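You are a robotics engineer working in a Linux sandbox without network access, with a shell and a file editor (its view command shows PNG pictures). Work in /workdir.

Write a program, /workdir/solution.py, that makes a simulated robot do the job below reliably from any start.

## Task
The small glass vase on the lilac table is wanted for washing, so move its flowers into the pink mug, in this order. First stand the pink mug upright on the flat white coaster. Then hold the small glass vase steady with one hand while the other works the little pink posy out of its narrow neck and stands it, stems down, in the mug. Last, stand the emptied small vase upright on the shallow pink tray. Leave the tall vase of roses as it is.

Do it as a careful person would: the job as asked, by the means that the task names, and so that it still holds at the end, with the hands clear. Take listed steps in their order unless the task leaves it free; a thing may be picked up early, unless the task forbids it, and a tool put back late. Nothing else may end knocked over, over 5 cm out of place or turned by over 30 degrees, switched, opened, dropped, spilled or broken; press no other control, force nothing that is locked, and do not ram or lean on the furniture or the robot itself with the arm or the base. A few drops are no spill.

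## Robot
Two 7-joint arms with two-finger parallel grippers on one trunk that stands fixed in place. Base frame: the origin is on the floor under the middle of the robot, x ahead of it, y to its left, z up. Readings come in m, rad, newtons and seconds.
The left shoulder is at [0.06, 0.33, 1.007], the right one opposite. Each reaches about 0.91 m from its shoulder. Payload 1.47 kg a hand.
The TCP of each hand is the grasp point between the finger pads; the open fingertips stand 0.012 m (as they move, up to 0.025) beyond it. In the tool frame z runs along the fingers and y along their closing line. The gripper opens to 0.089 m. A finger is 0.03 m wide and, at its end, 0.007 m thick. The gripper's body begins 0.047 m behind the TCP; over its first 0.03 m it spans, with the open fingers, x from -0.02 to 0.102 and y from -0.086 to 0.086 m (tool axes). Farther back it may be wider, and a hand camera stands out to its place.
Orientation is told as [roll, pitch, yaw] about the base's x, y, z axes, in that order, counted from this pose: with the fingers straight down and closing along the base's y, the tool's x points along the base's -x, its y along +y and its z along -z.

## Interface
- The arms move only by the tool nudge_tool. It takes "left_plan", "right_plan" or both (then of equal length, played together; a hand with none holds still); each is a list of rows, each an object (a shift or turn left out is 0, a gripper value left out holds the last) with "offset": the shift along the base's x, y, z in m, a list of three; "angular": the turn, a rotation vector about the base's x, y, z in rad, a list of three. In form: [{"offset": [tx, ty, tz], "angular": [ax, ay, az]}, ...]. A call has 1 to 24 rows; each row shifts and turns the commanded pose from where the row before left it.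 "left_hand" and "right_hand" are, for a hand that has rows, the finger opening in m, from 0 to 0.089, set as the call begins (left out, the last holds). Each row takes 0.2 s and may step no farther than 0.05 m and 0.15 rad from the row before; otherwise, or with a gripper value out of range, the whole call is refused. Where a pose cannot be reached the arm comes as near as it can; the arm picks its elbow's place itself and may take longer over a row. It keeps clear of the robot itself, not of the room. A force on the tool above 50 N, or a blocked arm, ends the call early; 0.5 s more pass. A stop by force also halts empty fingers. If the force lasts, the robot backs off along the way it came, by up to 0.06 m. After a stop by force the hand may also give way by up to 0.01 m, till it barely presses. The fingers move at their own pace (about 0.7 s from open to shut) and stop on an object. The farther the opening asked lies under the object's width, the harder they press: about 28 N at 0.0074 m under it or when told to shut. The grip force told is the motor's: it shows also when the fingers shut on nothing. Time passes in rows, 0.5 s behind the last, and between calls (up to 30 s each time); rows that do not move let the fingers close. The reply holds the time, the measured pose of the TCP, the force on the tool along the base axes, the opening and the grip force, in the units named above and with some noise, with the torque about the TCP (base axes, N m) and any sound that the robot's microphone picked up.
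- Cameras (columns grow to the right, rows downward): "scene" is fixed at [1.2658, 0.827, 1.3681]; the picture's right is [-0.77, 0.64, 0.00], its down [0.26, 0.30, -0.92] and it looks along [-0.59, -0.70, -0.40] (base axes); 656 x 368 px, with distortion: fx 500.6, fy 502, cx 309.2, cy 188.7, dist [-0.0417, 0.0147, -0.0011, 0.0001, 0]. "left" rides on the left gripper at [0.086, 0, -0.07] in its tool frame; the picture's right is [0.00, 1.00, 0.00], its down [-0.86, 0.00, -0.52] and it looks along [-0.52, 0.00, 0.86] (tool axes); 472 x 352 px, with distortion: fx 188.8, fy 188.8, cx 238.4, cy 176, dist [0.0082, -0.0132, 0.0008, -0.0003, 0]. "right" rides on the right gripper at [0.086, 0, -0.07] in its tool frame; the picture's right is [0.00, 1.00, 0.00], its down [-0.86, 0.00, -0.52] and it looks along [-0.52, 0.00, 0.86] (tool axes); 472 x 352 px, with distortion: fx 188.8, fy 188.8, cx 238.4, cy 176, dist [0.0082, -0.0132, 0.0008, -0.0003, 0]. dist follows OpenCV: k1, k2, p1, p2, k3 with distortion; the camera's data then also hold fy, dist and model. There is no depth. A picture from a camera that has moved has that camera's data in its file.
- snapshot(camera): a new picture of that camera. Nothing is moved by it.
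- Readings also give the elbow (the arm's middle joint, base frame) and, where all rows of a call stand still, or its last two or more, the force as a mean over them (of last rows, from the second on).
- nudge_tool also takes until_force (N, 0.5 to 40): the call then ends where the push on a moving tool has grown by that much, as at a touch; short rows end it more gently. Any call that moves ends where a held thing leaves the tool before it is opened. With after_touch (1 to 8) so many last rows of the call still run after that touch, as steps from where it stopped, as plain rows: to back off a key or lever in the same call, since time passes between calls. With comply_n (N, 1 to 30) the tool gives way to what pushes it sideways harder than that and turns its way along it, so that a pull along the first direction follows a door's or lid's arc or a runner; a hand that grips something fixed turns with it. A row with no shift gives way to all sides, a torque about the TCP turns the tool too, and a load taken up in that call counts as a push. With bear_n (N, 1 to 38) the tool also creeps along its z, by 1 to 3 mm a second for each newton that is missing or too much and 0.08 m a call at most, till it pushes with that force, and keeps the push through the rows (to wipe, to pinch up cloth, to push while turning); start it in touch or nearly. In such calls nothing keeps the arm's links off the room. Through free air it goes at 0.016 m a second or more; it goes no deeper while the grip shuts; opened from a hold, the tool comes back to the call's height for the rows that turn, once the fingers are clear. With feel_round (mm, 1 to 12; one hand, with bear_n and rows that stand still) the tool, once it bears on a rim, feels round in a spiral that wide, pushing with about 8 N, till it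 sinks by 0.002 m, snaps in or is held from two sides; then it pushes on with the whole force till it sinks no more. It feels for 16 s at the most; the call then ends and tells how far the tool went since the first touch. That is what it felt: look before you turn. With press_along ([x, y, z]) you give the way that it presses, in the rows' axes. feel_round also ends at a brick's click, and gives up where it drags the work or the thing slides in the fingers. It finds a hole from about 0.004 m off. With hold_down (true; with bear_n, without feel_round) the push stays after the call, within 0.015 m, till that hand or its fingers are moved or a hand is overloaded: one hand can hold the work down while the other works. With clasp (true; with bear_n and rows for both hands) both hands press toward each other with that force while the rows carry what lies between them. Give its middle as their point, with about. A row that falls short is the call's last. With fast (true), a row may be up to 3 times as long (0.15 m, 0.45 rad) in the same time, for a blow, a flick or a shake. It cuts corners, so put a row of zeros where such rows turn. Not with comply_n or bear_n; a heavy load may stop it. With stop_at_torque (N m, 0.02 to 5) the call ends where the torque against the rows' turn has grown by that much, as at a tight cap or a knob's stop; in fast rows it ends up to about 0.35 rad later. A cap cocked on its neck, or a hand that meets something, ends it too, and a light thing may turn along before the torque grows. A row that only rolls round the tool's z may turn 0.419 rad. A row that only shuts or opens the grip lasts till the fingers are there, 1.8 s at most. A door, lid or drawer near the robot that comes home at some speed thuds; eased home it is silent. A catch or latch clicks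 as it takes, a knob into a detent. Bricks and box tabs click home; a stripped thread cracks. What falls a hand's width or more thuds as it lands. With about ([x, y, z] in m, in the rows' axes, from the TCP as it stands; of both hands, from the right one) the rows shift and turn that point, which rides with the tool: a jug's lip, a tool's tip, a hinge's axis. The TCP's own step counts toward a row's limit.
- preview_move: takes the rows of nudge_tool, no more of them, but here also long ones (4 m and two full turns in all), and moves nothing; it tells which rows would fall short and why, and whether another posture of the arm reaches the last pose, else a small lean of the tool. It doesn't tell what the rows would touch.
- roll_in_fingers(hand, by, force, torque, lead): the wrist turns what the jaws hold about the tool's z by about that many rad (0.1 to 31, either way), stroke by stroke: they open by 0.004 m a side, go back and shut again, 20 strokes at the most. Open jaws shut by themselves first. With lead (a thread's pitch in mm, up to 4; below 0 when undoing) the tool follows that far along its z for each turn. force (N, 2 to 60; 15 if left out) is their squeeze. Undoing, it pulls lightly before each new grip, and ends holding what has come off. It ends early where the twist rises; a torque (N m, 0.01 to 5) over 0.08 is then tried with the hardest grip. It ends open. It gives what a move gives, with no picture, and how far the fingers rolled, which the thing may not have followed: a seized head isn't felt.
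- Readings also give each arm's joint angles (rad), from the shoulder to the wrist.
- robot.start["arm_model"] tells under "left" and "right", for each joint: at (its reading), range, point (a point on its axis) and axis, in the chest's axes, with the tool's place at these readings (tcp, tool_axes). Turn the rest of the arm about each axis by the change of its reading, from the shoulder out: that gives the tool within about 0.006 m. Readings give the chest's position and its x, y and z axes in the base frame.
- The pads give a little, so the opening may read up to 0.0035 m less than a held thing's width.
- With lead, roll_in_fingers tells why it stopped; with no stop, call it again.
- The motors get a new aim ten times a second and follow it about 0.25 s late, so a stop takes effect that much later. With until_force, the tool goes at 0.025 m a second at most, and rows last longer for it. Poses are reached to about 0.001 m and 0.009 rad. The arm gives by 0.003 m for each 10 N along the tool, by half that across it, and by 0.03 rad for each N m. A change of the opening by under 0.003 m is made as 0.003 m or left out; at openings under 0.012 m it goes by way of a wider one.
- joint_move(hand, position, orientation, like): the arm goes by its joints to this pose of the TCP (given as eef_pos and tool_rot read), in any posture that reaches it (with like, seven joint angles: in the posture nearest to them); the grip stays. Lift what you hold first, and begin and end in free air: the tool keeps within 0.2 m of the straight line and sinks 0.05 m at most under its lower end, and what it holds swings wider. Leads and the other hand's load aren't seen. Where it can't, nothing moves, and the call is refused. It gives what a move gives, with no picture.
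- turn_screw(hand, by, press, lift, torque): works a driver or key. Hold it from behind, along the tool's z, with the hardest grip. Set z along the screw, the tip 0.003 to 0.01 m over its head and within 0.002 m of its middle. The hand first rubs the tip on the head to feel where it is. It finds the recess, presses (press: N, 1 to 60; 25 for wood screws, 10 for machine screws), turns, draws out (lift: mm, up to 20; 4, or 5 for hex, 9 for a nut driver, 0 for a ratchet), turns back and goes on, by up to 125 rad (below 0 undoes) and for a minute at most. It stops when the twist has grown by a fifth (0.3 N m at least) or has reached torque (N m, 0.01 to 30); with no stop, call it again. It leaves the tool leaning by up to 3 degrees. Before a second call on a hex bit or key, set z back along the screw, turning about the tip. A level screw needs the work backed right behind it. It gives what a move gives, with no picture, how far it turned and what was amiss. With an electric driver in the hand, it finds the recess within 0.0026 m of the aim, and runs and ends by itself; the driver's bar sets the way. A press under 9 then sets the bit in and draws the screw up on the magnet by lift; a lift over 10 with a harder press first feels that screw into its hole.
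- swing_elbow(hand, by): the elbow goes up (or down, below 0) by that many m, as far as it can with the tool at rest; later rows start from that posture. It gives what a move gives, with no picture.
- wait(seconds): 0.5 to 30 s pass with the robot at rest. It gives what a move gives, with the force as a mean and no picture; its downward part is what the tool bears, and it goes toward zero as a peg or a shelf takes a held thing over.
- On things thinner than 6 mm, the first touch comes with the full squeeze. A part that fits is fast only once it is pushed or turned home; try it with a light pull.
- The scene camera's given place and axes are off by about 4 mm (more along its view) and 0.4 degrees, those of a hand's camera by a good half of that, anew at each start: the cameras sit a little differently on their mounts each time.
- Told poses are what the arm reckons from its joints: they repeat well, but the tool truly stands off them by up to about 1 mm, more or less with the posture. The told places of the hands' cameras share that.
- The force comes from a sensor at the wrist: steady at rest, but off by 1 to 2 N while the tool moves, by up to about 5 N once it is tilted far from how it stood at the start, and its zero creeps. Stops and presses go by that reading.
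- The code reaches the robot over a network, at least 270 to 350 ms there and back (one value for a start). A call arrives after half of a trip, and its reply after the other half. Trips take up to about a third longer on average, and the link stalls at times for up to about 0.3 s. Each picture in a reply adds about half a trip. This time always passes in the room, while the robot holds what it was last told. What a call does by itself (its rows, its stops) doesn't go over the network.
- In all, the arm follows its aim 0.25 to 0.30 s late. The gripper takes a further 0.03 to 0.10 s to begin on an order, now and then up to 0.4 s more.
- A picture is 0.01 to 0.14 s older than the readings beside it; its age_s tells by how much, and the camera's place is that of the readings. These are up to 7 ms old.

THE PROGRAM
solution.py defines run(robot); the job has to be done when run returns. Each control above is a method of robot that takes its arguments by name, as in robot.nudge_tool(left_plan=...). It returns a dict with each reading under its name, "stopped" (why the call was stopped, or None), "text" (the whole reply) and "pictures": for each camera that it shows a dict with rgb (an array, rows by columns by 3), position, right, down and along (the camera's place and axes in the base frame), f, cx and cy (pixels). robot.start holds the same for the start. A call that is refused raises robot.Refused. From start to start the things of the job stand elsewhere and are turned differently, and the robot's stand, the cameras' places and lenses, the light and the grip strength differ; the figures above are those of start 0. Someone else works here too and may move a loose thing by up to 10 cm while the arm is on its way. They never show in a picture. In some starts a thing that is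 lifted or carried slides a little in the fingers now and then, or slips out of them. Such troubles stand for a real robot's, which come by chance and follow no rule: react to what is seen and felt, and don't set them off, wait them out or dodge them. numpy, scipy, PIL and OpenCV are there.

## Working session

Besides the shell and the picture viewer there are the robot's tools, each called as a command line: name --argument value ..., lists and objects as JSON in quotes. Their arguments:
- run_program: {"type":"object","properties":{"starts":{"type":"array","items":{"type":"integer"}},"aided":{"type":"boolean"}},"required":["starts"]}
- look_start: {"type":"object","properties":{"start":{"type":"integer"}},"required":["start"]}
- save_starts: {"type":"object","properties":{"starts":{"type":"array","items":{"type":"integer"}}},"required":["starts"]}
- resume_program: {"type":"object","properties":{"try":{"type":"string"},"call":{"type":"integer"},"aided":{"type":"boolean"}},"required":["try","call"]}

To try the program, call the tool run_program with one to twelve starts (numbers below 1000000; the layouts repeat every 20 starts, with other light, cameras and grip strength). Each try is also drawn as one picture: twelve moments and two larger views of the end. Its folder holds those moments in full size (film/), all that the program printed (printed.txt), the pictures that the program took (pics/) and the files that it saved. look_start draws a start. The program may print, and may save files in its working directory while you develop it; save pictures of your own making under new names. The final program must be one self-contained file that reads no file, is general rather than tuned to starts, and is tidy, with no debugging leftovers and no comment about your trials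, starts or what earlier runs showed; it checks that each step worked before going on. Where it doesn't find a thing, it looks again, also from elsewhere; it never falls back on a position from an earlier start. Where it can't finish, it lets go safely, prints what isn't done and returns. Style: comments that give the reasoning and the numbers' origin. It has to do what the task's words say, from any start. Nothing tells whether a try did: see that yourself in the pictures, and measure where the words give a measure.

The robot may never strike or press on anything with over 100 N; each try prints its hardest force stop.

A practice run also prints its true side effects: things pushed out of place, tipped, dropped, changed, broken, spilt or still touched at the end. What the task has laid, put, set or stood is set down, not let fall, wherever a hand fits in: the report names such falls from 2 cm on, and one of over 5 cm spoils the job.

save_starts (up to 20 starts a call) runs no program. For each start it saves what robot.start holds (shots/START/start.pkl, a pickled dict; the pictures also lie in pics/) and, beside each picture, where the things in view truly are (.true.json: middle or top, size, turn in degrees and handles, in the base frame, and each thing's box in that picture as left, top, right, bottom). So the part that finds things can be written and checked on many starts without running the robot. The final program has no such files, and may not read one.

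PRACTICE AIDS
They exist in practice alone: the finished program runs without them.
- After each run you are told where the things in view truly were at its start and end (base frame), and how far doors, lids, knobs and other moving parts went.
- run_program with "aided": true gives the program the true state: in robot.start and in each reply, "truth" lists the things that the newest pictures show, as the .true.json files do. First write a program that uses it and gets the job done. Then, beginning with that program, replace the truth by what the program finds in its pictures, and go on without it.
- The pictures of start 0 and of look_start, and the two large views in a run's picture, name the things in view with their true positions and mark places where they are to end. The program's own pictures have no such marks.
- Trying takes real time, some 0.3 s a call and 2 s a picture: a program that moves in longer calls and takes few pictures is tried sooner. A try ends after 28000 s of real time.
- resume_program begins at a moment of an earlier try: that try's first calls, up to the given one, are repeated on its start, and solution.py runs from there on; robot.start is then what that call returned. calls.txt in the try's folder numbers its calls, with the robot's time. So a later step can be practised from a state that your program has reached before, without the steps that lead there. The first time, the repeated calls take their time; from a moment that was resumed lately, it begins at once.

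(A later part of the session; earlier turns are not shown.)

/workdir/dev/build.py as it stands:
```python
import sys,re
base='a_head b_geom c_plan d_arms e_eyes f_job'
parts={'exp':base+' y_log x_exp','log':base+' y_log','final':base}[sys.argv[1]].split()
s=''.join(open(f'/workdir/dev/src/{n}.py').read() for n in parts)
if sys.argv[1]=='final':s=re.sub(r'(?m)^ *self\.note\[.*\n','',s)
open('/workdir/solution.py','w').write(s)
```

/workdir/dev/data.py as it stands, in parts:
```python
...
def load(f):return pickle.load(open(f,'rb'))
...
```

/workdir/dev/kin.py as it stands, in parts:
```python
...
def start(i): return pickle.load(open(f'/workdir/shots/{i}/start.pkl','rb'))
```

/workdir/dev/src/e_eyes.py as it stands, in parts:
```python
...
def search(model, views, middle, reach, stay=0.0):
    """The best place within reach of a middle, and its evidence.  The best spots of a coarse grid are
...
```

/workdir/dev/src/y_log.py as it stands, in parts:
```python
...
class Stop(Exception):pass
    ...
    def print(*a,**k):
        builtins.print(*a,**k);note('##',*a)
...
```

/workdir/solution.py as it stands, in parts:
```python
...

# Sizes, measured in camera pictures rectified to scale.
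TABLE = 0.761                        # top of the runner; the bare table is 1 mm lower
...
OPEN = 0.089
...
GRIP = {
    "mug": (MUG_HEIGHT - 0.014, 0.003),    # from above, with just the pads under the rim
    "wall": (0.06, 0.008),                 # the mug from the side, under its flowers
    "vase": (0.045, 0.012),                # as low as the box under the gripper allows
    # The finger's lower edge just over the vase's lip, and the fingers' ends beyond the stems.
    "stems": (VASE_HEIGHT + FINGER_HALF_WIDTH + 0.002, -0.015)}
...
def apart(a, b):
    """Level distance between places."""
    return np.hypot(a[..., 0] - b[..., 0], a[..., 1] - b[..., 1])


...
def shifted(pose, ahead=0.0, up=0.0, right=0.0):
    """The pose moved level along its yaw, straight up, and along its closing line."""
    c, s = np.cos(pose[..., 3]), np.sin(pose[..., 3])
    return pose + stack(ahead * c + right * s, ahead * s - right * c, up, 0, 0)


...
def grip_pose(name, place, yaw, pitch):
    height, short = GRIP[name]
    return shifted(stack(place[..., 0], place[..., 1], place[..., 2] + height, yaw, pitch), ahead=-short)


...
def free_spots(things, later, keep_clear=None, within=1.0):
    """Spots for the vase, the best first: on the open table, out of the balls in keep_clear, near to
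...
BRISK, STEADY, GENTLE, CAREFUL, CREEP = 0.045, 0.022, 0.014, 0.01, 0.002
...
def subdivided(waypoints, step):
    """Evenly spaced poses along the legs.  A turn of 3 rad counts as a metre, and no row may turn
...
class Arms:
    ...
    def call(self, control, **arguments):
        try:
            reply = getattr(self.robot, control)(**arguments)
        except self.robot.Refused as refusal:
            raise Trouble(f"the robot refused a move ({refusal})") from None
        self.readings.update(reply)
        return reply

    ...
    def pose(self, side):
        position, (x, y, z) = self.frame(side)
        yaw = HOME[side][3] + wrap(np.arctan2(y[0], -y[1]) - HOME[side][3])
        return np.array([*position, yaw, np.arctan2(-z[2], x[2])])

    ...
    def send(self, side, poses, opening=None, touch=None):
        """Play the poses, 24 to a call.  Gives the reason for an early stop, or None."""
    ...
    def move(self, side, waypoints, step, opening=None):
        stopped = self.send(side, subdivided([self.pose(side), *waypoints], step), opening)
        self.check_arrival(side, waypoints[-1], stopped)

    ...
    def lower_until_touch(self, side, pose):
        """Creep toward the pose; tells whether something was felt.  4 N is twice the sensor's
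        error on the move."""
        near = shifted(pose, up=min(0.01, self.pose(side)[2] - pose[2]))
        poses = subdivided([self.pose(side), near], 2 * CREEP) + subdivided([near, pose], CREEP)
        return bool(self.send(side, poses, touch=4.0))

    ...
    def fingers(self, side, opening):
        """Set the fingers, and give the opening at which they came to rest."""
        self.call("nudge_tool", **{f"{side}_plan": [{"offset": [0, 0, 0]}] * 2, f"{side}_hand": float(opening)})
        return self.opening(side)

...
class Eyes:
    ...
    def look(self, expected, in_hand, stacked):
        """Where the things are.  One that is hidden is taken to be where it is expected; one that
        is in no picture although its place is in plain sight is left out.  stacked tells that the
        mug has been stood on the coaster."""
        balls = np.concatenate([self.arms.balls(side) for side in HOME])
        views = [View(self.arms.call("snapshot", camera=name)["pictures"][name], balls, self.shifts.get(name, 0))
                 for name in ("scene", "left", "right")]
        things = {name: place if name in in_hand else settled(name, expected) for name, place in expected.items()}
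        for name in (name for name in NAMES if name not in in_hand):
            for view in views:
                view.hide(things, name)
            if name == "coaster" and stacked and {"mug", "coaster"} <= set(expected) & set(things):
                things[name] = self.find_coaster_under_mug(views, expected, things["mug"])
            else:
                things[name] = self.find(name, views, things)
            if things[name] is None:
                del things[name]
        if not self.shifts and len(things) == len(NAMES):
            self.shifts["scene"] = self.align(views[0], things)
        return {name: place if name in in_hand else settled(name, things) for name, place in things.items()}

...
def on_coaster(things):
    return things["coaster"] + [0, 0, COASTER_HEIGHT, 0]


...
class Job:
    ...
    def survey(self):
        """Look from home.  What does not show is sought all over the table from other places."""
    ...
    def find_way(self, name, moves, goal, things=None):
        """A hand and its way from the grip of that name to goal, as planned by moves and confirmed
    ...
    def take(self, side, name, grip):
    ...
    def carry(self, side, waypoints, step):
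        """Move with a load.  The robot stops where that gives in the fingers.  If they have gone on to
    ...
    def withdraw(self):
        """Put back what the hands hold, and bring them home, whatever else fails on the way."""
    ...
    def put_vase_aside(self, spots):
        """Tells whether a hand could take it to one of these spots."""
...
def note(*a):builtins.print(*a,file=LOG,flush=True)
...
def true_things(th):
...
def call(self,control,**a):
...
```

run_program --starts '[60,41,42,63,44,46,49,50,51,52,55,56]' --aided true

```text
start 60: the program ran to its end; ended at 188 s after 115 calls; force stops 0; side effects: none; picture: runs/029_start60/film.png
truly, at the start (base frame, m): mug middle [0.629, 0.008, 0.808], turned -119.0 degrees; coaster middle [0.608, -0.142, 0.763], turned -130.0 degrees; small glass vase middle [0.8, -0.01, 0.795], turned -90.0 degrees; pink posy middle [0.8, -0.016, 0.835], turned -90.0 degrees; staff mug top [0.638, 0.024, 0.768], turned -119.0 degrees; nib drying tray middle [0.7, 0.17, 0.768], turned -90.0 degrees
truly, at the end (base frame, m): mug middle [0.609, -0.159, 0.812], turned -16.0 degrees; coaster middle [0.593, -0.142, 0.763], turned -122.0 degrees; small glass vase middle [0.688, 0.167, 0.799], turned -79.0 degrees; pink posy middle [0.58, -0.166, 0.84], turned 157.0 degrees; staff mug top [0.592, -0.154, 0.772], turned -16.0 degrees; nib drying tray middle [0.7, 0.17, 0.768], turned -90.0 degrees
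truly, parts that move: lilac table near leaf first support bar slides from 0 (shut) to 420 (open) mm: 0 at the start, 0 to 0 on the way, 0 at the end; lilac table near leaf second support bar slides from 0 (shut) to 420 (open) mm: 0 at the start, 0 to 0 on the way, 0 at the end
Done: the posy stands in the mug on the coaster, and the vase on the tray.

start 41: the program ran to its end; ended at 125 s after 84 calls; force stops 0; side effects: none; picture: runs/029_start41/film.png
truly, at the start (base frame, m): mug middle [0.584, -0.262, 0.809], turned -1.0 degrees; coaster middle [0.709, -0.283, 0.764], turned -93.0 degrees; small glass vase middle [0.75, -0.06, 0.795], turned -90.0 degrees; pink posy middle [0.75, -0.066, 0.835], turned -90.0 degrees; staff mug top [0.566, -0.262, 0.768], turned -1.0 degrees; nib drying tray middle [0.65, 0.12, 0.768], turned -90.0 degrees
truly, at the end (base frame, m): mug middle [0.722, -0.281, 0.813], turned 29.0 degrees; coaster middle [0.713, -0.284, 0.763], turned -93.0 degrees; small glass vase middle [0.647, 0.12, 0.799], turned -94.0 degrees; pink posy middle [0.693, -0.293, 0.841], turned -146.0 degrees; staff mug top [0.707, -0.289, 0.772], turned 29.0 degrees; nib drying tray middle [0.65, 0.12, 0.768], turned -90.0 degrees
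Done: the posy stands in the mug on the coaster, and the vase on the tray.

start 42: the program ran to its end; ended at 110 s after 82 calls; force stops 0; side effects: coaster was pushed out of place; picture: runs/029_start42/film.png
truly, at the start (base frame, m): mug middle [0.492, -0.012, 0.808], turned 58.0 degrees; coaster middle [0.877, 0.018, 0.763], turned -131.0 degrees; small glass vase middle [0.75, 0.09, 0.795], turned -90.0 degrees; pink posy middle [0.75, 0.084, 0.835], turned -90.0 degrees; staff mug top [0.482, -0.027, 0.768], turned 58.0 degrees; nib drying tray middle [0.65, 0.27, 0.768], turned -90.0 degrees
truly, at the end (base frame, m): mug middle [0.947, 0.032, 0.813], turned 41.0 degrees; coaster middle [0.936, 0.023, 0.763], turned -126.0 degrees; small glass vase middle [0.611, 0.149, 0.795], turned -104.0 degrees; pink posy middle [0.608, 0.145, 0.835], turned -106.0 degrees; staff mug top [0.933, 0.02, 0.772], turned 41.0 degrees; nib drying tray middle [0.65, 0.27, 0.768], turned -90.0 degrees
Starting over: there is no spot where both hands reach the vase.
Starting over: there is no spot where both hands reach the vase.
Starting over: there is no spot where both hands reach the vase.
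Starting over: there is no spot where both hands reach the vase.
Starting over: there is no spot where both hands reach the vase.
Starting over: there is no spot where both hands reach the vase.
Starting over: there is no spot where both hands reach the vase.
Starting over: there is no spot where both hands reach the vase.
Starting over: there is no spot where both hands reach the vase.
Starting over: there is no spot where both hands reach the vase.
Not done: the posy is not in the mug; the small vase is not on the tray; the coaster has crept from its place.

start 63: the program ran to its end; ended at 148 s after 106 calls; force stops 0; side effects: none; picture: runs/029_start63/film.png
truly, at the start (base frame, m): mug middle [0.503, -0.165, 0.809], turned 151.0 degrees; coaster middle [0.821, -0.059, 0.763], turned 99.0 degrees; small glass vase middle [0.75, 0.04, 0.795], turned -90.0 degrees; pink posy middle [0.75, 0.034, 0.835], turned -90.0 degrees; staff mug top [0.519, -0.174, 0.768], turned 151.0 degrees; nib drying tray middle [0.65, 0.22, 0.768], turned -90.0 degrees
truly, at the end (base frame, m): mug middle [0.81, -0.025, 0.812], turned 59.0 degrees; coaster middle [0.805, -0.038, 0.763], turned 103.0 degrees; small glass vase middle [0.75, 0.04, 0.795], turned -90.0 degrees; pink posy middle [0.779, -0.041, 0.851], turned -91.0 degrees; staff mug top [0.801, -0.04, 0.772], turned 59.0 degrees; nib drying tray middle [0.65, 0.22, 0.768], turned -90.0 degrees
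Starting over: no hand can bring the vase to its place.
Starting over: no hand can bring the vase to its place.
Starting over: no hand can bring the vase to its place.
Starting over: no hand can bring the vase to its place.
Starting over: no hand can bring the vase to its place.
Starting over: no hand can bring the vase to its place.
Starting over: no hand can bring the vase to its place.
Starting over: no hand can bring the vase to its place.
Starting over: no hand can bring the vase to its place.
Starting over: no hand can bring the vase to its place.
Not done: the small vase is not on the tray; the coaster has crept from its place.

start 44: the program ran to its end; ended at 156 s after 105 calls; force stops 0; side effects: coaster was pushed out of place; picture: runs/029_start44/film.png
truly, at the start (base frame, m): mug middle [0.568, -0.152, 0.808], turned 101.0 degrees; coaster middle [0.778, -0.11, 0.763], turned 78.0 degrees; small glass vase middle [0.75, -0.01, 0.795], turned -90.0 degrees; pink posy middle [0.75, -0.016, 0.835], turned -90.0 degrees; staff mug top [0.571, -0.17, 0.768], turned 101.0 degrees; nib drying tray middle [0.65, 0.17, 0.768], turned -90.0 degrees
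truly, at the end (base frame, m): mug middle [0.754, -0.007, 0.812], turned 52.0 degrees; coaster middle [0.748, -0.017, 0.763], turned 91.0 degrees; small glass vase middle [0.638, 0.051, 0.795], turned -98.0 degrees; pink posy middle [0.765, -0.004, 0.858], turned 8.0 degrees; staff mug top [0.743, -0.021, 0.772], turned 52.0 degrees; nib drying tray middle [0.65, 0.17, 0.768], turned -90.0 degrees
Starting over: the posy did not stay in the mug.
Not done: the posy is not in the mug; the small vase is not on the tray; the coaster has crept from its place; the posy has fallen.

start 46: the program ran to its end; ended at 172 s after 121 calls; force stops 0; side effects: coaster was pushed out of place; picture: runs/029_start46/film.png
truly, at the start (base frame, m): mug middle [0.587, -0.156, 0.809], turned 68.0 degrees; coaster middle [0.755, -0.068, 0.763], turned 35.0 degrees; small glass vase middle [0.75, 0.04, 0.795], turned -90.0 degrees; pink posy middle [0.75, 0.034, 0.835], turned -90.0 degrees; staff mug top [0.58, -0.173, 0.768], turned 68.0 degrees; nib drying tray middle [0.65, 0.22, 0.768], turned -90.0 degrees
truly, at the end (base frame, m): mug middle [0.805, -0.028, 0.812], turned 53.0 degrees; coaster middle [0.797, -0.039, 0.763], turned 47.0 degrees; small glass vase middle [0.633, 0.077, 0.795], turned -82.0 degrees; pink posy middle [0.849, -0.133, 0.826], turned 153.0 degrees; staff mug top [0.794, -0.042, 0.772], turned 53.0 degrees; nib drying tray middle [0.65, 0.22, 0.768], turned -90.0 degrees
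Starting over: the vase slipped from the left hand.
Starting over: the posy did not stay in the mug.
Not done: the posy is not in the mug; the small vase is not on the tray; the coaster has crept from its place; the posy has fallen.

start 49: the program ran to its end; ended at 180 s after 112 calls; force stops 0; side effects: coaster was pushed out of place; picture: runs/029_start49/film.png
truly, at the start (base frame, m): mug middle [0.489, 0.081, 0.808], turned -68.0 degrees; coaster middle [0.809, -0.07, 0.763], turned 10.0 degrees; small glass vase middle [0.75, 0.04, 0.795], turned -90.0 degrees; pink posy middle [0.75, 0.034, 0.835], turned -90.0 degrees; staff mug top [0.482, 0.098, 0.768], turned -68.0 degrees; nib drying tray middle [0.65, 0.22, 0.768], turned -90.0 degrees
truly, at the end (base frame, m): mug middle [0.915, 0.109, 0.812], turned -3.0 degrees; coaster middle [0.893, 0.093, 0.763], turned 1.0 degrees; small glass vase middle [0.751, 0.04, 0.795], turned -89.0 degrees; pink posy middle [0.751, 0.034, 0.835], turned -90.0 degrees; staff mug top [0.897, 0.11, 0.772], turned -3.0 degrees; nib drying tray middle [0.65, 0.221, 0.768], turned -90.0 degrees
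Starting over: the mug slipped from the right hand.
Starting over: something is in the right hand's way.
Starting over: there is no spot where both hands reach the vase.
Starting over: there is no spot where both hands reach the vase.
Starting over: there is no spot where both hands reach the vase.
Starting over: there is no spot where both hands reach the vase.
Starting over: there is no spot where both hands reach the vase.
Starting over: there is no spot where both hands reach the vase.
Starting over: there is no spot where both hands reach the vase.
Starting over: there is no spot where both hands reach the vase.
Starting over: there is no spot where both hands reach the vase.
Not done: the posy is not in the mug; the small vase is not on the tray; the coaster has crept from its place.

start 50: the program ran to its end; ended at 209 s after 130 calls; force stops 0; side effects: coaster was pushed out of place; picture: runs/029_start50/film.png
truly, at the start (base frame, m): mug middle [0.541, -0.06, 0.808], turned -80.0 degrees; coaster middle [0.874, -0.125, 0.763], turned 53.0 degrees; small glass vase middle [0.75, -0.06, 0.795], turned -90.0 degrees; pink posy middle [0.75, -0.066, 0.835], turned -90.0 degrees; staff mug top [0.538, -0.042, 0.768], turned -80.0 degrees; nib drying tray middle [0.65, 0.12, 0.768], turned -90.0 degrees
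truly, at the end (base frame, m): mug middle [0.878, -0.123, 0.812], turned -4.0 degrees; coaster middle [0.873, -0.109, 0.763], turned 20.0 degrees; small glass vase middle [0.653, 0.117, 0.799], turned -129.0 degrees; pink posy middle [0.86, -0.114, 0.842], turned -150.0 degrees; staff mug top [0.861, -0.122, 0.772], turned -4.0 degrees; nib drying tray middle [0.649, 0.119, 0.768], turned -91.0 degrees
Done: the posy stands in the mug on the coaster, and the vase on the tray.

start 51: the program ran to its end; ended at 208 s after 131 calls; force stops 0; side effects: none; picture: runs/029_start51/film.png
truly, at the start (base frame, m): mug middle [0.522, 0.062, 0.809], turned 80.0 degrees; coaster middle [0.886, -0.115, 0.763], turned -97.0 degrees; small glass vase middle [0.75, -0.06, 0.795], turned -90.0 degrees; pink posy middle [0.75, -0.066, 0.835], turned -90.0 degrees; staff mug top [0.519, 0.045, 0.768], turned 80.0 degrees; nib drying tray middle [0.65, 0.12, 0.768], turned -90.0 degrees
truly, at the end (base frame, m): mug middle [0.897, -0.117, 0.812], turned 34.0 degrees; coaster middle [0.89, -0.125, 0.763], turned -97.0 degrees; small glass vase middle [0.647, 0.125, 0.799], turned -87.0 degrees; pink posy middle [0.881, -0.14, 0.842], turned -37.0 degrees; staff mug top [0.882, -0.127, 0.772], turned 34.0 degrees; nib drying tray middle [0.65, 0.12, 0.768], turned -90.0 degrees
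Done: the posy stands in the mug on the coaster, and the vase on the tray.

start 52: the program ran to its end; ended at 211 s after 149 calls; force stops 0; side effects: none; picture: runs/029_start52/film.png
truly, at the start (base frame, m): mug middle [0.506, -0.014, 0.808], turned 86.0 degrees; coaster middle [0.637, -0.003, 0.763], turned -104.0 degrees; small glass vase middle [0.75, 0.09, 0.795], turned -90.0 degrees; pink posy middle [0.75, 0.084, 0.835], turned -90.0 degrees; staff mug top [0.505, -0.032, 0.768], turned 86.0 degrees; nib drying tray middle [0.65, 0.27, 0.768], turned -90.0 degrees
truly, at the end (base frame, m): mug middle [0.639, -0.004, 0.812], turned 44.0 degrees; coaster middle [0.632, -0.005, 0.763], turned -110.0 degrees; small glass vase middle [0.649, 0.258, 0.799], turned -74.0 degrees; pink posy middle [0.621, -0.03, 0.839], turned -175.0 degrees; staff mug top [0.627, -0.016, 0.772], turned 44.0 degrees; nib drying tray middle [0.65, 0.27, 0.768], turned -90.0 degrees
Starting over: the mug slipped from the right hand.
Done: the posy stands in the mug on the coaster, and the vase on the tray.

start 55: the program ran to its end; ended at 271 s after 169 calls; force stops 0; side effects: none; picture: runs/029_start55/film.png
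truly, at the start (base frame, m): mug middle [0.631, -0.163, 0.808], turned -100.0 degrees; coaster middle [0.841, -0.11, 0.763], turned -74.0 degrees; small glass vase middle [0.8, -0.01, 0.795], turned -90.0 degrees; pink posy middle [0.8, -0.016, 0.835], turned -90.0 degrees; staff mug top [0.634, -0.145, 0.768], turned -100.0 degrees; nib drying tray middle [0.7, 0.17, 0.768], turned -90.0 degrees
truly, at the end (base frame, m): mug middle [0.846, -0.111, 0.812], turned 0.0 degrees; coaster middle [0.828, -0.097, 0.763], turned -91.0 degrees; small glass vase middle [0.697, 0.165, 0.799], turned -109.0 degrees; pink posy middle [0.819, -0.123, 0.839], turned 174.0 degrees; staff mug top [0.828, -0.111, 0.772], turned 0.0 degrees; nib drying tray middle [0.7, 0.17, 0.768], turned -90.0 degrees
truly, parts that move: lilac table near leaf first support bar slides from 0 (shut) to 420 (open) mm: 0 at the start, 0 to 0 on the way, 0 at the end; lilac table near leaf second support bar slides from 0 (shut) to 420 (open) mm: 0 at the start, 0 to 0 on the way, 0 at the end
Starting over: the vase slipped from the left hand.
Done: the posy stands in the mug on the coaster, and the vase on the tray.

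start 56: the program ran to its end; ended at 184 s after 121 calls; force stops 0; side effects: none; picture: runs/029_start56/film.png
truly, at the start (base frame, m): mug middle [0.649, -0.093, 0.808], turned -57.0 degrees; coaster middle [0.703, -0.278, 0.764], turned -15.0 degrees; small glass vase middle [0.8, -0.06, 0.795], turned -90.0 degrees; pink posy middle [0.8, -0.066, 0.835], turned -90.0 degrees; staff mug top [0.639, -0.078, 0.768], turned -57.0 degrees; nib drying tray middle [0.7, 0.12, 0.768], turned -90.0 degrees
truly, at the end (base frame, m): mug middle [0.717, -0.287, 0.813], turned 41.0 degrees; coaster middle [0.706, -0.287, 0.763], turned -18.0 degrees; small glass vase middle [0.704, 0.115, 0.799], turned -130.0 degrees; pink posy middle [0.696, -0.299, 0.841], turned 160.0 degrees; staff mug top [0.704, -0.298, 0.772], turned 41.0 degrees; nib drying tray middle [0.7, 0.12, 0.768], turned -90.0 degrees
truly, parts that move: lilac table near leaf first support bar slides from 0 (shut) to 420 (open) mm: 0 at the start, 0 to 0 on the way, 0 at the end; lilac table near leaf second support bar slides from 0 (shut) to 420 (open) mm: 0 at the start, 0 to 0 on the way, 0 at the end
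Starting over: something is in the left hand's way.
Done: the posy stands in the mug on the coaster, and the vase on the tray.
```

```bash
cd /workdir/dev; cat drift.py; cat > creep.py <<'E'
import sys,re,glob,numpy as np
def series(fn):
    t=0;mug=coa=None;out=[]
    for l in open(fn):
        m=re.match(r'\d+ (\d+)s (\S+)',l)
        if m:t=int(m[1]);fnn=m[2]
        a=re.search(r' mug\[(\S+) (\S+) (\S+)\] y(\S+) t(\d+)',l);b=re.search(r' coa\[(\S+) (\S+) (\S+)\] y(\S+) t(\d+)',l)
        if a:mug=np.array(a.groups(),float);r=np.radians(mug[3]);mug[:2]-=19*np.array([np.cos(r),np.sin(r)])
        if b:coa=np.array(b.groups(),float)
        if m and mug is not None and coa is not None and np.hypot(*(mug-coa)[:2])<30 and mug[2]<815:out.append((t,mug.copy(),coa.copy(),fnn))
    return out
if __name__=='__main__':
  for p in sys.argv[1:]:
    for fn in sorted(glob.glob(f'/workdir/runs/{p}*/log.txt')):
        s=series(fn)
        if not s:continue
        t0,m0,c0,_=s[0];r=np.radians(m0[3]);R=np.array([[np.cos(r),np.sin(r)],[-np.sin(r),np.cos(r)]])
        line='%s at(%.0f %.0f) h%.0f rel%.0f off%s:'%(fn.split('/')[-2].replace('_start','_'),*c0[:2],m0[3],(c0[3]-m0[3])%90,(R@(m0-c0)[:2]).round().astype(int))
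        for dt in(10,20,35,50,80,120):
            q=[x for x in s if x[0]-t0>=dt]
            if q:t,m,c,_=q[0];line+=' %ds c%s%+.0f° o%s'%(t-t0,(c-c0)[:2].round().astype(int),c[3]-c0[3],(R@(m-c)[:2]).round().astype(int))
        print(re.sub(r'\[ +','[',re.sub(r' +',' ',line)))
E
python3 creep.py 028 029
```

```text
import sys,re,glob,numpy as np
for d in sorted(glob.glob('/workdir/runs/%s*'%sys.argv[1]),key=lambda s:int(s.split('start')[-1])):
    out=[];c0=None;last=-99;t=0
    for l in open(d+'/log.txt'):
        m=re.match(r'\d+ (\d+)s',l)
        if m:t=int(m[1])
        m=re.search(r'coa\[(\S+) (\S+) ',l)
        if m:
            c=np.array([int(m[1]),int(m[2])])
            if c0 is None:c0=c;continue
            e='%ds(%d,%d)'%(t,*(c-c0))
            if t-last>=10:out.append(e);last=t
    print(d.split('_')[-1],*out,'last',e if out else '','end %ds'%t)
028_45 at(709 -182) h24 rel63 off[-6 -3]: 12s c[0 0]+0° o[-6 -3] 22s c[0 0]+0° o[-6 -3] 35s c[0 0]+0° o[-7 -5] 52s c[0 0]+0° o[-7 -5] 83s c[0 0]+0° o[-7 -5]
028_47 at(709 -182) h34 rel54 off[-8 0]: 14s c[0 0]+0° o[-8 0] 23s c[0 0]+0° o[-8 0] 35s c[0 0]+0° o[-8 0] 52s c[0 0]+0° o[-8 0] 83s c[0 0]+0° o[-10 -3]
028_48 at(674 -84) h93 rel86 off[-9 -3]: 13s c[0 0]+0° o[-9 -3] 21s c[0 0]+0° o[-9 -3] 37s c[0 0]+0° o[-9 -3] 51s c[0 0]+0° o[-9 -3] 81s c[-1 0]-5° o[-12 -2] 121s c[-3 -3]-4° o[-15 -3]
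028_54 at(802 -69) h-10 rel24 off[-5 2]: 10s c[0 0]+0° o[-4 6] 20s c[0 0]+0° o[-4 6] 38s c[2 3]+0° o[-5 2] 50s c[2 3]+0° o[-5 2] 84s c[2 3]+0° o[-5 2]
029_41 at(709 -283) h28 rel59 off[-8 1]: 13s c[0 0]+0° o[-8 1] 23s c[0 0]+0° o[-8 1] 39s c[0 0]+0° o[-8 1] 52s c[0 0]+0° o[-8 1] 80s c[3 -1]+0° o[-9 -2]
029_42 at(877 18) h35 rel14 off[-3 0]:
029_44 at(778 -110) h40 rel38 off[-7 0]: 13s c[-5 21]+1° o[-7 2] 22s c[-9 39]+5° o[-7 2] 39s c[-19 64]+9° o[-6 1] 51s c[-26 86]+12° o[-8 1] 81s c[-29 91]+13° o[-7 1]
029_46 at(755 -68) h41 rel84 off[-6 0]: 13s c[12 6]+3° o[-6 1] 21s c[26 1]+7° o[-6 0] 37s c[29 19]+10° o[-6 0] 54s c[39 30]+11° o[-6 0]
029_49 at(809 -70) h-2 rel12 off[-5 3]: 10s c[8 15]+1° o[-4 4] 21s c[11 29]+0° o[-3 5] 36s c[19 55]+0° o[-3 4] 52s c[29 79]+0° o[-2 3]
029_50 at(874 -125) h23 rel30 off[-7 -3]: 14s c[21 -20]-3° o[-8 -3] 24s c[34 -33]-5° o[-8 -3] 36s c[42 -44]-7° o[-6 0] 52s c[64 -57]-21° o[-10 -5] 81s c[73 -59]-32° o[-14 -9] 123s c[9 4]-32° o[-16 -7]
029_51 at(886 -115) h35 rel48 off[-5 0]: 13s c[7 17]+1° o[-5 1] 23s c[6 43]+2° o[-6 1] 39s c[6 83]+2° o[-5 1] 51s c[5 110]+1° o[-3 5] 81s c[2 113]-1° o[-7 7] 120s c[2 69]-1° o[-7 7]
029_52 at(637 -3) h55 rel21 off[-9 -5]: 12s c[10 3]-1° o[-9 -5] 21s c[17 5]-2° o[-12 -5] 38s c[33 11]-5° o[-11 -4] 53s c[38 16]-5° o[-11 -4] 84s c[41 15]-5° o[-10 -4] 120s c[-6 -2]-6° o[-13 -2]
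029_55 at(841 -110) h24 rel82 off[-5 -4]: 12s c[21 -20]+0° o[-6 -3] 23s c[43 -33]-15° o[-8 -4] 38s c[56 -33]-15° o[-5 -14] 51s c[59 -33]-15° o[-8 -13] 84s c[69 -32]-16° o[-7 -15] 122s c[69 -32]-16° o[-7 -15]
029_56 at(703 -278) h32 rel43 off[-7 4]: 12s c[2 -6]-6° o[-7 3] 22s c[2 -6]-6° o[-7 3] 38s c[2 -6]-6° o[-7 -2] 54s c[2 -6]-6° o[-7 -2] 81s c[2 -6]-6° o[-7 -2] 122s c[3 -9]-3° o[-9 -8]
029_60 at(608 -142) h-2 rel52 off[-12 -1]: 13s c[-5 -1]+5° o[-8 -6] 24s c[-11 -3]+9° o[-1 -5] 36s c[-14 -1]+10° o[-1 -9] 53s c[-14 -1]+10° o[-1 -9] 85s c[-14 -1]+10° o[-3 -11]
029_63 at(821 -59) h62 rel37 off[-9 2]: 13s c[-6 5]+2° o[-7 4] 23s c[-10 11]+3° o[-8 0] 36s c[-11 14]+2° o[-10 1] 51s c[-16 21]+3° o[-7 1] 81s c[-16 21]+3° o[-7 1]
```

```bash
cd /workdir/dev; python3 creep.py 023 024 025 | cut -c1-150; for s in 26 29 32 38; do grep "^##" ../runs/026_start$s/log.txt | cut -c1-110; done; python3 - <<'E'
import pickle
l=pickle.load(open('/workdir/runs/029_start49/looks.pkl','rb'))
for n in('mug','coaster','staff mug'):print(l[-1]['truth'][n])
for x in l[-8:]:print(x['readings']['clock'],[(x['truth'][n]['centre'],x['truth'][n]['tilt'],x['truth'][n]['yaw']) for n in('mug','coaster')])
E
```

```text
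023_20 at(608 -142) h-12 rel62 off[-8 -1]: 15s c[0 0]+0° o[-8 -1] 24s c[0 0]+0° o[-8 -1] 40s c[0 0]+0° o[-8 -1] 51s c[-10 -1]+9° o[1 -4] 82s c[-14 3]+
023_22 at(877 18) h33 rel16 off[-7 0]: 17s c[0 0]+0° o[-9 -1] 21s c[0 0]+0° o[-9 -1] 40s c[0 0]+0° o[-9 -1] 51s c[0 0]+0° o[-9 -1] 80s c[0 0]+0° o[-9 
023_23 at(821 -59) h62 rel37 off[-7 -1]: 16s c[0 0]+0° o[-7 -1] 20s c[0 0]+0° o[-7 -1] 38s c[0 0]+0° o[-7 -1] 52s c[0 0]+0° o[-7 -1] 82s c[0 0]+0° o[-
023_30 at(874 -125) h23 rel30 off[-7 -1]: 13s c[4 7]+1° o[-8 0] 20s c[4 7]+1° o[-6 0] 35s c[9 7]+1° o[-5 -2] 55s c[17 7]+1° o[-7 -2] 83s c[17 7]+1° o[
023_34 at(802 -70) h-10 rel24 off[-5 1]: 14s c[14 -7]+0° o[-6 -1] 20s c[14 -7]+0° o[-7 1] 36s c[18 -4]+0° o[-7 1] 52s c[18 -4]+0° o[-7 1] 80s c[18 -4]
025_21 at(709 -283) h25 rel62 off[-7 0]: 10s c[0 0]+0° o[-8 -3] 23s c[0 0]+0° o[-8 -3] 35s c[0 0]+0° o[-8 -3] 51s c[0 0]+0° o[-8 -3] 83s c[2 -1]-2° o[
025_25 at(709 -182) h39 rel48 off[-9 0]: 10s c[0 0]+0° o[-9 0] 22s c[0 0]+0° o[-9 0] 38s c[0 0]+0° o[-10 -2] 50s c[0 0]+0° o[-10 -2] 80s c[-5 -4]-1° o
025_26 at(755 -68) h42 rel83 off[-8 1]: 11s c[5 -3]+0° o[-8 0] 26s c[5 1]+1° o[-8 1] 38s c[5 4]+2° o[-8 0] 53s c[5 22]+3° o[-8 1] 80s c[3 41]+5° o[-7 
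025_27 at(709 -182) h34 rel54 off[-7 0]: 10s c[0 0]+0° o[-7 0] 20s c[0 0]+0° o[-7 0] 37s c[0 0]+0° o[-7 0] 53s c[0 0]+0° o[-7 0] 83s c[-2 0]-1° o[-7 -
025_28 at(674 -84) h92 rel87 off[-8 -3]: 11s c[0 0]+0° o[-8 -3] 20s c[0 0]+0° o[-10 -3] 35s c[0 0]+0° o[-10 -3] 52s c[1 0]-4° o[-10 -2] 81s c[1 0]-4° 
025_29 at(809 -70) h6 rel4 off[-8 2]: 11s c[4 14]+1° o[-9 2] 25s c[10 21]+2° o[-7 1] 39s c[17 24]+3° o[-6 0] 55s c[17 27]+4° o[-9 1] 81s c[14 38]+7° o
025_32 at(637 -3) h52 rel24 off[-6 -2]: 11s c[6 -1]+0° o[-9 0] 23s c[6 -1]+0° o[-9 0] 37s c[6 -1]+0° o[-9 0] 50s c[6 -1]+0° o[-9 0] 81s c[6 -1]+0° o[-
025_33 at(919 -275) h52 rel4 off[-7 -2]: 10s c[0 0]+0° o[-7 -2] 23s c[0 0]+0° o[-7 -2] 39s c[0 0]+0° o[-7 -2] 50s c[0 0]+0° o[-7 -2] 80s c[0 0]+0° o[-
025_36 at(703 -278) h24 rel51 off[-5 -1]: 10s c[2 -2]-4° o[-5 -2] 24s c[4 -2]-6° o[-8 -1] 37s c[4 -2]-6° o[-8 -3] 50s c[4 -2]-6° o[-8 -3] 81s c[4 -2]-
025_38 at(786 -64) h65 rel26 off[-7 -1]: 11s c[4 5]+1° o[-6 -1] 22s c[9 6]+1° o[-6 -2] 37s c[7 5]+2° o[-8 -2] 51s c[7 5]+2° o[-8 -2] 84s c[7 3]+1° o[-
025_40 at(608 -141) h-13 rel63 off[-8 0]: 10s c[-6 -1]+6° o[-2 -2] 23s c[-15 -2]+14° o[2 -1] 38s c[-21 -1]+19° o[0 0] 55s c[-22 1]+20° o[-7 -4] 81s c[
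025_43 at(821 -59) h62 rel37 off[-6 -1]: 10s c[0 0]+0° o[-6 -1] 23s c[0 0]+0° o[-6 -1] 38s c[0 0]+0° o[-6 -1] 50s c[0 0]+0° o[-6 -1] 81s c[0 0]+0° o[-
## released t=33 coa [5.2 5.7] mug-coa [-5.1 -3.7] F[ 0.1 -0.7 -1.2]
## waited t=38 coa [ 3.2 14.7] mug-coa [-6.1 -2.7] F[ 0.1 -0.7 -1.3]
## gripped t=42 coa [ 3.2 19.7] mug-coa [-5.9 -3. ] F[-0.7 -0.3 -0.6]
## drag [-20. -20.] dz0.0 v10 t=47 coa [-13.8   3.7] mug-coa [-7.9 -6. ] F[ 1.1  0.  -1.1]
## drag [20. 20.] dz1.0 v10 t=51 coa [ 5.2 20.7] mug-coa [-7.9 -5. ] F[-0.9 -2.4  1. ]
## drag [-20. -20.] dz2.0 v20 t=55 coa [-13.8   5.7] mug-coa [-7.9 -5. ] F[2.1 0.8 2.3]
## drag [20. 20.] dz0.5 v5 t=62 coa [ 5.2 20.7] mug-coa [-7.9 -5. ] F[-1.5 -2.8  3.3]
## released t=65 coa [ 5.2 22.7] mug-coa [-7.7 -4.2] F[ 0.1 -0.5 -1.1]
## waited t=70 coa [ 6.2 21.7] mug-coa [-7.4 -4.4] F[ 0.  -0.6 -1.2]
## cut off
## released t=42 coa [ 7.  -1.3] mug-coa [-8.9  2. ] F[ 0.2 -0.2  0. ]
## waited t=46 coa [ 8.  -1.3] mug-coa [-7.9  1. ] F[ 0.2 -0.4 -0.1]
## gripped t=49 coa [ 7.  -1.3] mug-coa [-7.9  0.7] F[ 0.8 -0.4  0.1]
## drag [-20.  10.] dz0.0 v10 t=53 coa [-11.    7.7] mug-coa [-10.9   1.7] F[ 1.1 -0.7  0.1]
## drag [ 20. -10.] dz1.0 v10 t=58 coa [ 8.  -1.3] mug-coa [-9.9  1.7] F[-1.8  0.9  2.6]
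## drag [-20.  10.] dz2.0 v20 t=60 coa [-7.   3.7] mug-coa [-11.9   2. ] F[ 2.2 -0.9  4.5]
## drag [ 20. -10.] dz0.5 v5 t=66 coa [7.  1.7] mug-coa [-10.9   1.7] F[-2.5  0.7  4.8]
## released t=69 coa [7.  1.7] mug-coa [-10.9   1.7] F[ 0.1 -0.1  0.2]
## waited t=73 coa [7.  1.7] mug-coa [-10.9   1.7] F[ 0.3 -0.1  0.2]
## cut off
## released t=31 coa [5.3 6.5] mug-coa [-3.7 -7. ] F[ 0.8 -0.2 -1. ]
## waited t=35 coa [10.3  5.5] mug-coa [-3.  -6.8] F[ 0.8 -0.2 -1.1]
## gripped t=39 coa [11.3  5.5] mug-coa [-3.  -6.8] F[ 0.2  0.3 -0.8]
## drag [-20.  10.] dz0.0 v10 t=43 coa [2.3 9.5] mug-coa [-15.   -1.8] F[ 1.2 -0.4 -1.2]
## drag [ 20. -10.] dz1.0 v10 t=47 coa [21.3  0.5] mug-coa [-14.   -1.8] F[-1.   1.1  1.1]
## drag [-20.  10.] dz2.0 v20 t=50 coa [7.3 6.5] mug-coa [-14.   -1.8] F[ 2.7 -1.4  3.1]
## drag [ 20. -10.] dz0.5 v5 t=55 coa [17.3  4.5] mug-coa [-14.   -1.8] F[-1.4  1.1  3.4]
## released t=57 coa [17.3  4.5] mug-coa [-13.   -1.8] F[ 0.3  0.  -1.1]
## waited t=62 coa [17.3  4.5] mug-coa [-13.   -1.8] F[ 0.5 -0.2 -0.9]
## cut off
## released t=35 coa [5.8 5.4] mug-coa [-2.  -7.2] F[ 0.4 -0.4 -1.2]
## waited t=39 coa [5.8 6.4] mug-coa [-1.7 -6.4] F[ 0.4 -0.3 -1.5]
## gripped t=42 coa [5.8 7.4] mug-coa [-0.7 -7.4] F[ 0.2 -0.4 -1.1]
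## drag [-20.  10.] dz0.0 v10 t=46 coa [-9.2 14.4] mug-coa [-5.7 -4.4] F[ 2.1 -1.  -1. ]
## drag [ 20. -10.] dz1.0 v10 t=50 coa [8.8 6.4] mug-coa [-4.7 -4.4] F[-0.9  0.9  1.6]
## drag [-20.  10.] dz2.0 v20 t=53 coa [-6.2 12.4] mug-coa [-5.7 -5.4] F[ 2.5 -1.9  2.7]
## drag [ 20. -10.] dz0.5 v5 t=58 coa [ 6.8 10.4] mug-coa [-4.7 -5.4] F[-1.8  0.9  3.7]
## released t=61 coa [ 6.8 10.4] mug-coa [-4.7 -5.4] F[ 0.7 -0.2 -1.2]
## waited t=65 coa [ 6.8 10.4] mug-coa [-4.7 -5.4] F[ 0.7 -0.2 -1.4]
## cut off
{'name': 'mug', 'centre': [0.915, 0.109, 0.812], 'size': [0.116, 0.078, 0.095], 'yaw': -4.0, 'tilt': 0, 'foot_top_z': [0.765, 0.86], 'handles': [[0.968, 0.106, 0.82]]}
{'name': 'coaster', 'centre': [0.892, 0.093, 0.763], 'size': [0.095, 0.095, 0.004], 'yaw': 1.0, 'tilt': 0, 'foot_top_z': [0.761, 0.765]}
{'name': 'staff mug', 'top': [0.897, 0.11, 0.772], 'size': [0.051, 0.051], 'yaw': -4.0}
124.3 [([0.899, 0.082, 0.813], 0, -2.0), ([0.882, 0.081, 0.763], 0, 7.0)]
124.3 [([0.902, 0.088, 0.813], 0, -2.0), ([0.885, 0.086, 0.763], 0, 7.0)]
124.3 [([0.905, 0.093, 0.812], 0, -2.0), ([0.887, 0.09, 0.763], 0, 5.0)]
124.3 [([0.907, 0.098, 0.812], 0, -2.0), ([0.889, 0.093, 0.763], 0, 2.0)]
124.3 [([0.91, 0.102, 0.813], 0, -2.0), ([0.89, 0.093, 0.763], 0, 1.0)]
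124.3 [([0.911, 0.106, 0.812], 0, -1.0), ([0.891, 0.093, 0.763], 0, 1.0)]
124.3 [([0.912, 0.109, 0.812], 0, -1.0), ([0.892, 0.093, 0.763], 0, 1.0)]
124.3 [([0.915, 0.109, 0.812], 0, -4.0), ([0.892, 0.093, 0.763], 0, 1.0)]
```

```bash
cd /workdir/dev; cat > src/x_exp.py <<'E'

LIMIT=420
def truth_now(A,side):
    A.call('snapshot',camera=side);return true_things(TH)
def cycle(job,side,yaw,pitch,off,manner,first=False):
    A=job.arms
    if not first:
        T=truth_now(A,side);grip=grip_pose('mug',np.r_[T['mug'][:2],TABLE+.004,0],yaw,pitch)
        A.move(side,[grip],CAREFUL,None);A.fingers(side,0.07)
        A.send(side,subdivided([A.pose(side),shifted(A.pose(side),up=.007)],0.005))
    T=truth_now(A,side);h=T['mug'][3];R=np.array([[np.cos(h),-np.sin(h)],[np.sin(h),np.cos(h)]])
    d=T['coaster'][:2]+R@np.array(off)/1000-T['mug'][:2]
    p=A.pose(side);p[:2]+=d;zrel=TABLE+.004+GRIP['mug'][0]
    A.send(side,subdivided([A.pose(side),p],CAREFUL))
    p[2]=zrel-.004;A.lower_until_touch(side,p);z0=A.pose(side)[2]
    if manner!='A':
        A.send(side,[shifted(A.pose(side),up={'B':-.002,'C':-.004}[manner])]*3)
    F=A.readings[side+'_force'][2];z1=A.pose(side)[2]
    A.fingers(side,OPEN);F-=A.readings[side+'_force'][2]
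    T0=truth_now(A,side);A.call('wait',seconds=5.0);T1=truth_now(A,side)
    o=lambda T:np.round(R.T@(T['mug']-T['coaster'])[:2]*1000).astype(int)
    note('## X %s want%s got%s F%.1f dz%.1f | move%s off%s at%s'%(manner,off,o(T0),F,1000*(z1-z0),np.round(R.T@(T1['coaster']-T0['coaster'])[:2]*1000).astype(int),o(T1),np.round(1000*T1['coaster'][:2]).astype(int)))
def _run(robot):
    job=Job(robot);A=job.arms;job.made_room=True;job.survey()
    th=job.things
    job.put_vase_aside(s for s in free_spots(th,None) if apart(s,th['coaster'])>0.24)
    for k in range(4):
        try:
            job.survey();side,way=job.find_way('mug',mug_moves,on_coaster(job.things))
            grip=job.take(side,'mug',way[0]);job.carry(side,[shifted(grip,up=.038),*way[2:-1]],STEADY);break
        except Trouble as t:note('##',t);job.withdraw()
    yaw,pitch=way[-1][3:]
    plan=[(o,m) for o in[(-7,0),(-10,0),(-13,0),(-4,0),(-10,4),(-10,-4),(-7,4),(-7,-4)] for m in 'AB']
    rng=np.random.default_rng(int(robot.start['pictures']['scene']['rgb'].sum()));rng.shuffle(plan:=np.array(plan,object))
    for i,(o,m) in enumerate(plan):cycle(job,side,yaw,pitch,o,m,i==0)
E
python3 build.py exp; python3 -c "import ast;ast.parse(open('/workdir/solution.py').read())"; python3 -c "
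import numpy as np
plan=[(o,m) for o in[(-7,0),(-10,0)] for m in 'AB'];rng=np.random.default_rng(1);rng.shuffle(plan:=np.array(plan,object));print([(o,m) for o,m in plan])"
```

```text
[((-7, 0), 'A'), ((-7, 0), 'B'), ((-10, 0), 'A'), ((-10, 0), 'B')]
```

run_program --starts '[49,51,44,55]' --aided true

```text
start 49: the program ran to its end; ended at 295 s after 185 calls; force stops 0; side effects: coaster was pushed out of place; picture: runs/030_start49/film.png
truly, at the start (base frame, m): mug middle [0.489, 0.081, 0.808], turned -68.0 degrees; coaster middle [0.809, -0.07, 0.763], turned 10.0 degrees; small glass vase middle [0.75, 0.04, 0.795], turned -90.0 degrees; pink posy middle [0.75, 0.034, 0.835], turned -90.0 degrees; staff mug top [0.482, 0.098, 0.768], turned -68.0 degrees; nib drying tray middle [0.65, 0.22, 0.768], turned -90.0 degrees
truly, at the end (base frame, m): mug middle [0.855, -0.027, 0.812], turned 2.0 degrees; coaster middle [0.844, -0.032, 0.763], turned 15.0 degrees; small glass vase middle [0.748, 0.046, 0.795], turned -90.0 degrees; pink posy middle [0.745, 0.046, 0.835], turned -90.0 degrees; staff mug top [0.837, -0.027, 0.772], turned 2.0 degrees; nib drying tray middle [0.65, 0.221, 0.768], turned -90.0 degrees
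CRASH

start 51: the program ran to its end; ended at 330 s after 211 calls; force stops 0; side effects: coaster was pushed out of place; picture: runs/030_start51/film.png
truly, at the start (base frame, m): mug middle [0.522, 0.062, 0.809], turned 80.0 degrees; coaster middle [0.886, -0.115, 0.763], turned -97.0 degrees; small glass vase middle [0.75, -0.06, 0.795], turned -90.0 degrees; pink posy middle [0.75, -0.066, 0.835], turned -90.0 degrees; staff mug top [0.519, 0.045, 0.768], turned 80.0 degrees; nib drying tray middle [0.65, 0.12, 0.768], turned -90.0 degrees
truly, at the end (base frame, m): mug middle [0.931, -0.062, 0.812], turned 38.0 degrees; coaster middle [0.924, -0.068, 0.763], turned -90.0 degrees; small glass vase middle [0.659, -0.05, 0.795], turned -89.0 degrees; pink posy middle [0.657, -0.06, 0.835], turned -98.0 degrees; staff mug top [0.917, -0.073, 0.772], turned 38.0 degrees; nib drying tray middle [0.65, 0.12, 0.768], turned -90.0 degrees; striped table runner middle [1.305, -0.091, 0.679], its own corners [[0.389, 0.078, 0.167], [0.39, -0.302, 0.168], [2.417, -0.256, 0.448], [2.415, 0.124, 0.449]], 71% lying open
CRASH

start 44: the program ran to its end; ended at 357 s after 221 calls; force stops 0; side effects: coaster was pushed out of place; picture: runs/030_start44/film.png
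truly, at the start (base frame, m): mug middle [0.568, -0.152, 0.808], turned 101.0 degrees; coaster middle [0.778, -0.11, 0.763], turned 78.0 degrees; small glass vase middle [0.75, -0.01, 0.795], turned -90.0 degrees; pink posy middle [0.75, -0.016, 0.835], turned -90.0 degrees; staff mug top [0.571, -0.17, 0.768], turned 101.0 degrees; nib drying tray middle [0.65, 0.17, 0.768], turned -90.0 degrees
truly, at the end (base frame, m): mug middle [0.815, -0.052, 0.813], turned 37.0 degrees; coaster middle [0.803, -0.056, 0.763], turned 82.0 degrees; small glass vase middle [0.785, 0.151, 0.795], turned -133.0 degrees; pink posy middle [0.78, 0.151, 0.835], turned -133.0 degrees; staff mug top [0.8, -0.062, 0.772], turned 37.0 degrees; nib drying tray middle [0.65, 0.17, 0.768], turned -90.0 degrees

start 55: the program ran to its end; ended at 375 s after 230 calls; force stops 0; side effects: coaster was pushed out of place; picture: runs/030_start55/film.png
truly, at the start (base frame, m): mug middle [0.631, -0.163, 0.808], turned -100.0 degrees; coaster middle [0.841, -0.11, 0.763], turned -74.0 degrees; small glass vase middle [0.8, -0.01, 0.795], turned -90.0 degrees; pink posy middle [0.8, -0.016, 0.835], turned -90.0 degrees; staff mug top [0.634, -0.145, 0.768], turned -100.0 degrees; nib drying tray middle [0.7, 0.17, 0.768], turned -90.0 degrees
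truly, at the end (base frame, m): mug middle [0.888, -0.051, 0.812], turned 23.0 degrees; coaster middle [0.879, -0.059, 0.763], turned -65.0 degrees; small glass vase middle [0.835, 0.15, 0.795], turned -133.0 degrees; pink posy middle [0.83, 0.148, 0.835], turned -133.0 degrees; staff mug top [0.871, -0.058, 0.772], turned 23.0 degrees; nib drying tray middle [0.7, 0.17, 0.768], turned -90.0 degrees; lilac table near leaf first support bar middle [0.867, 0.29, 0.691], slid to 0.0 (shut 0.0, open 0.42)
truly, parts that move: lilac table near leaf first support bar slides from 0 (shut) to 420 (open) mm: 0 at the start, 0 to 0 on the way, 0 at the end; lilac table near leaf second support bar slides from 0 (shut) to 420 (open) mm: 0 at the start, 0 to 0 on the way, 0 at the end
CRASH
```

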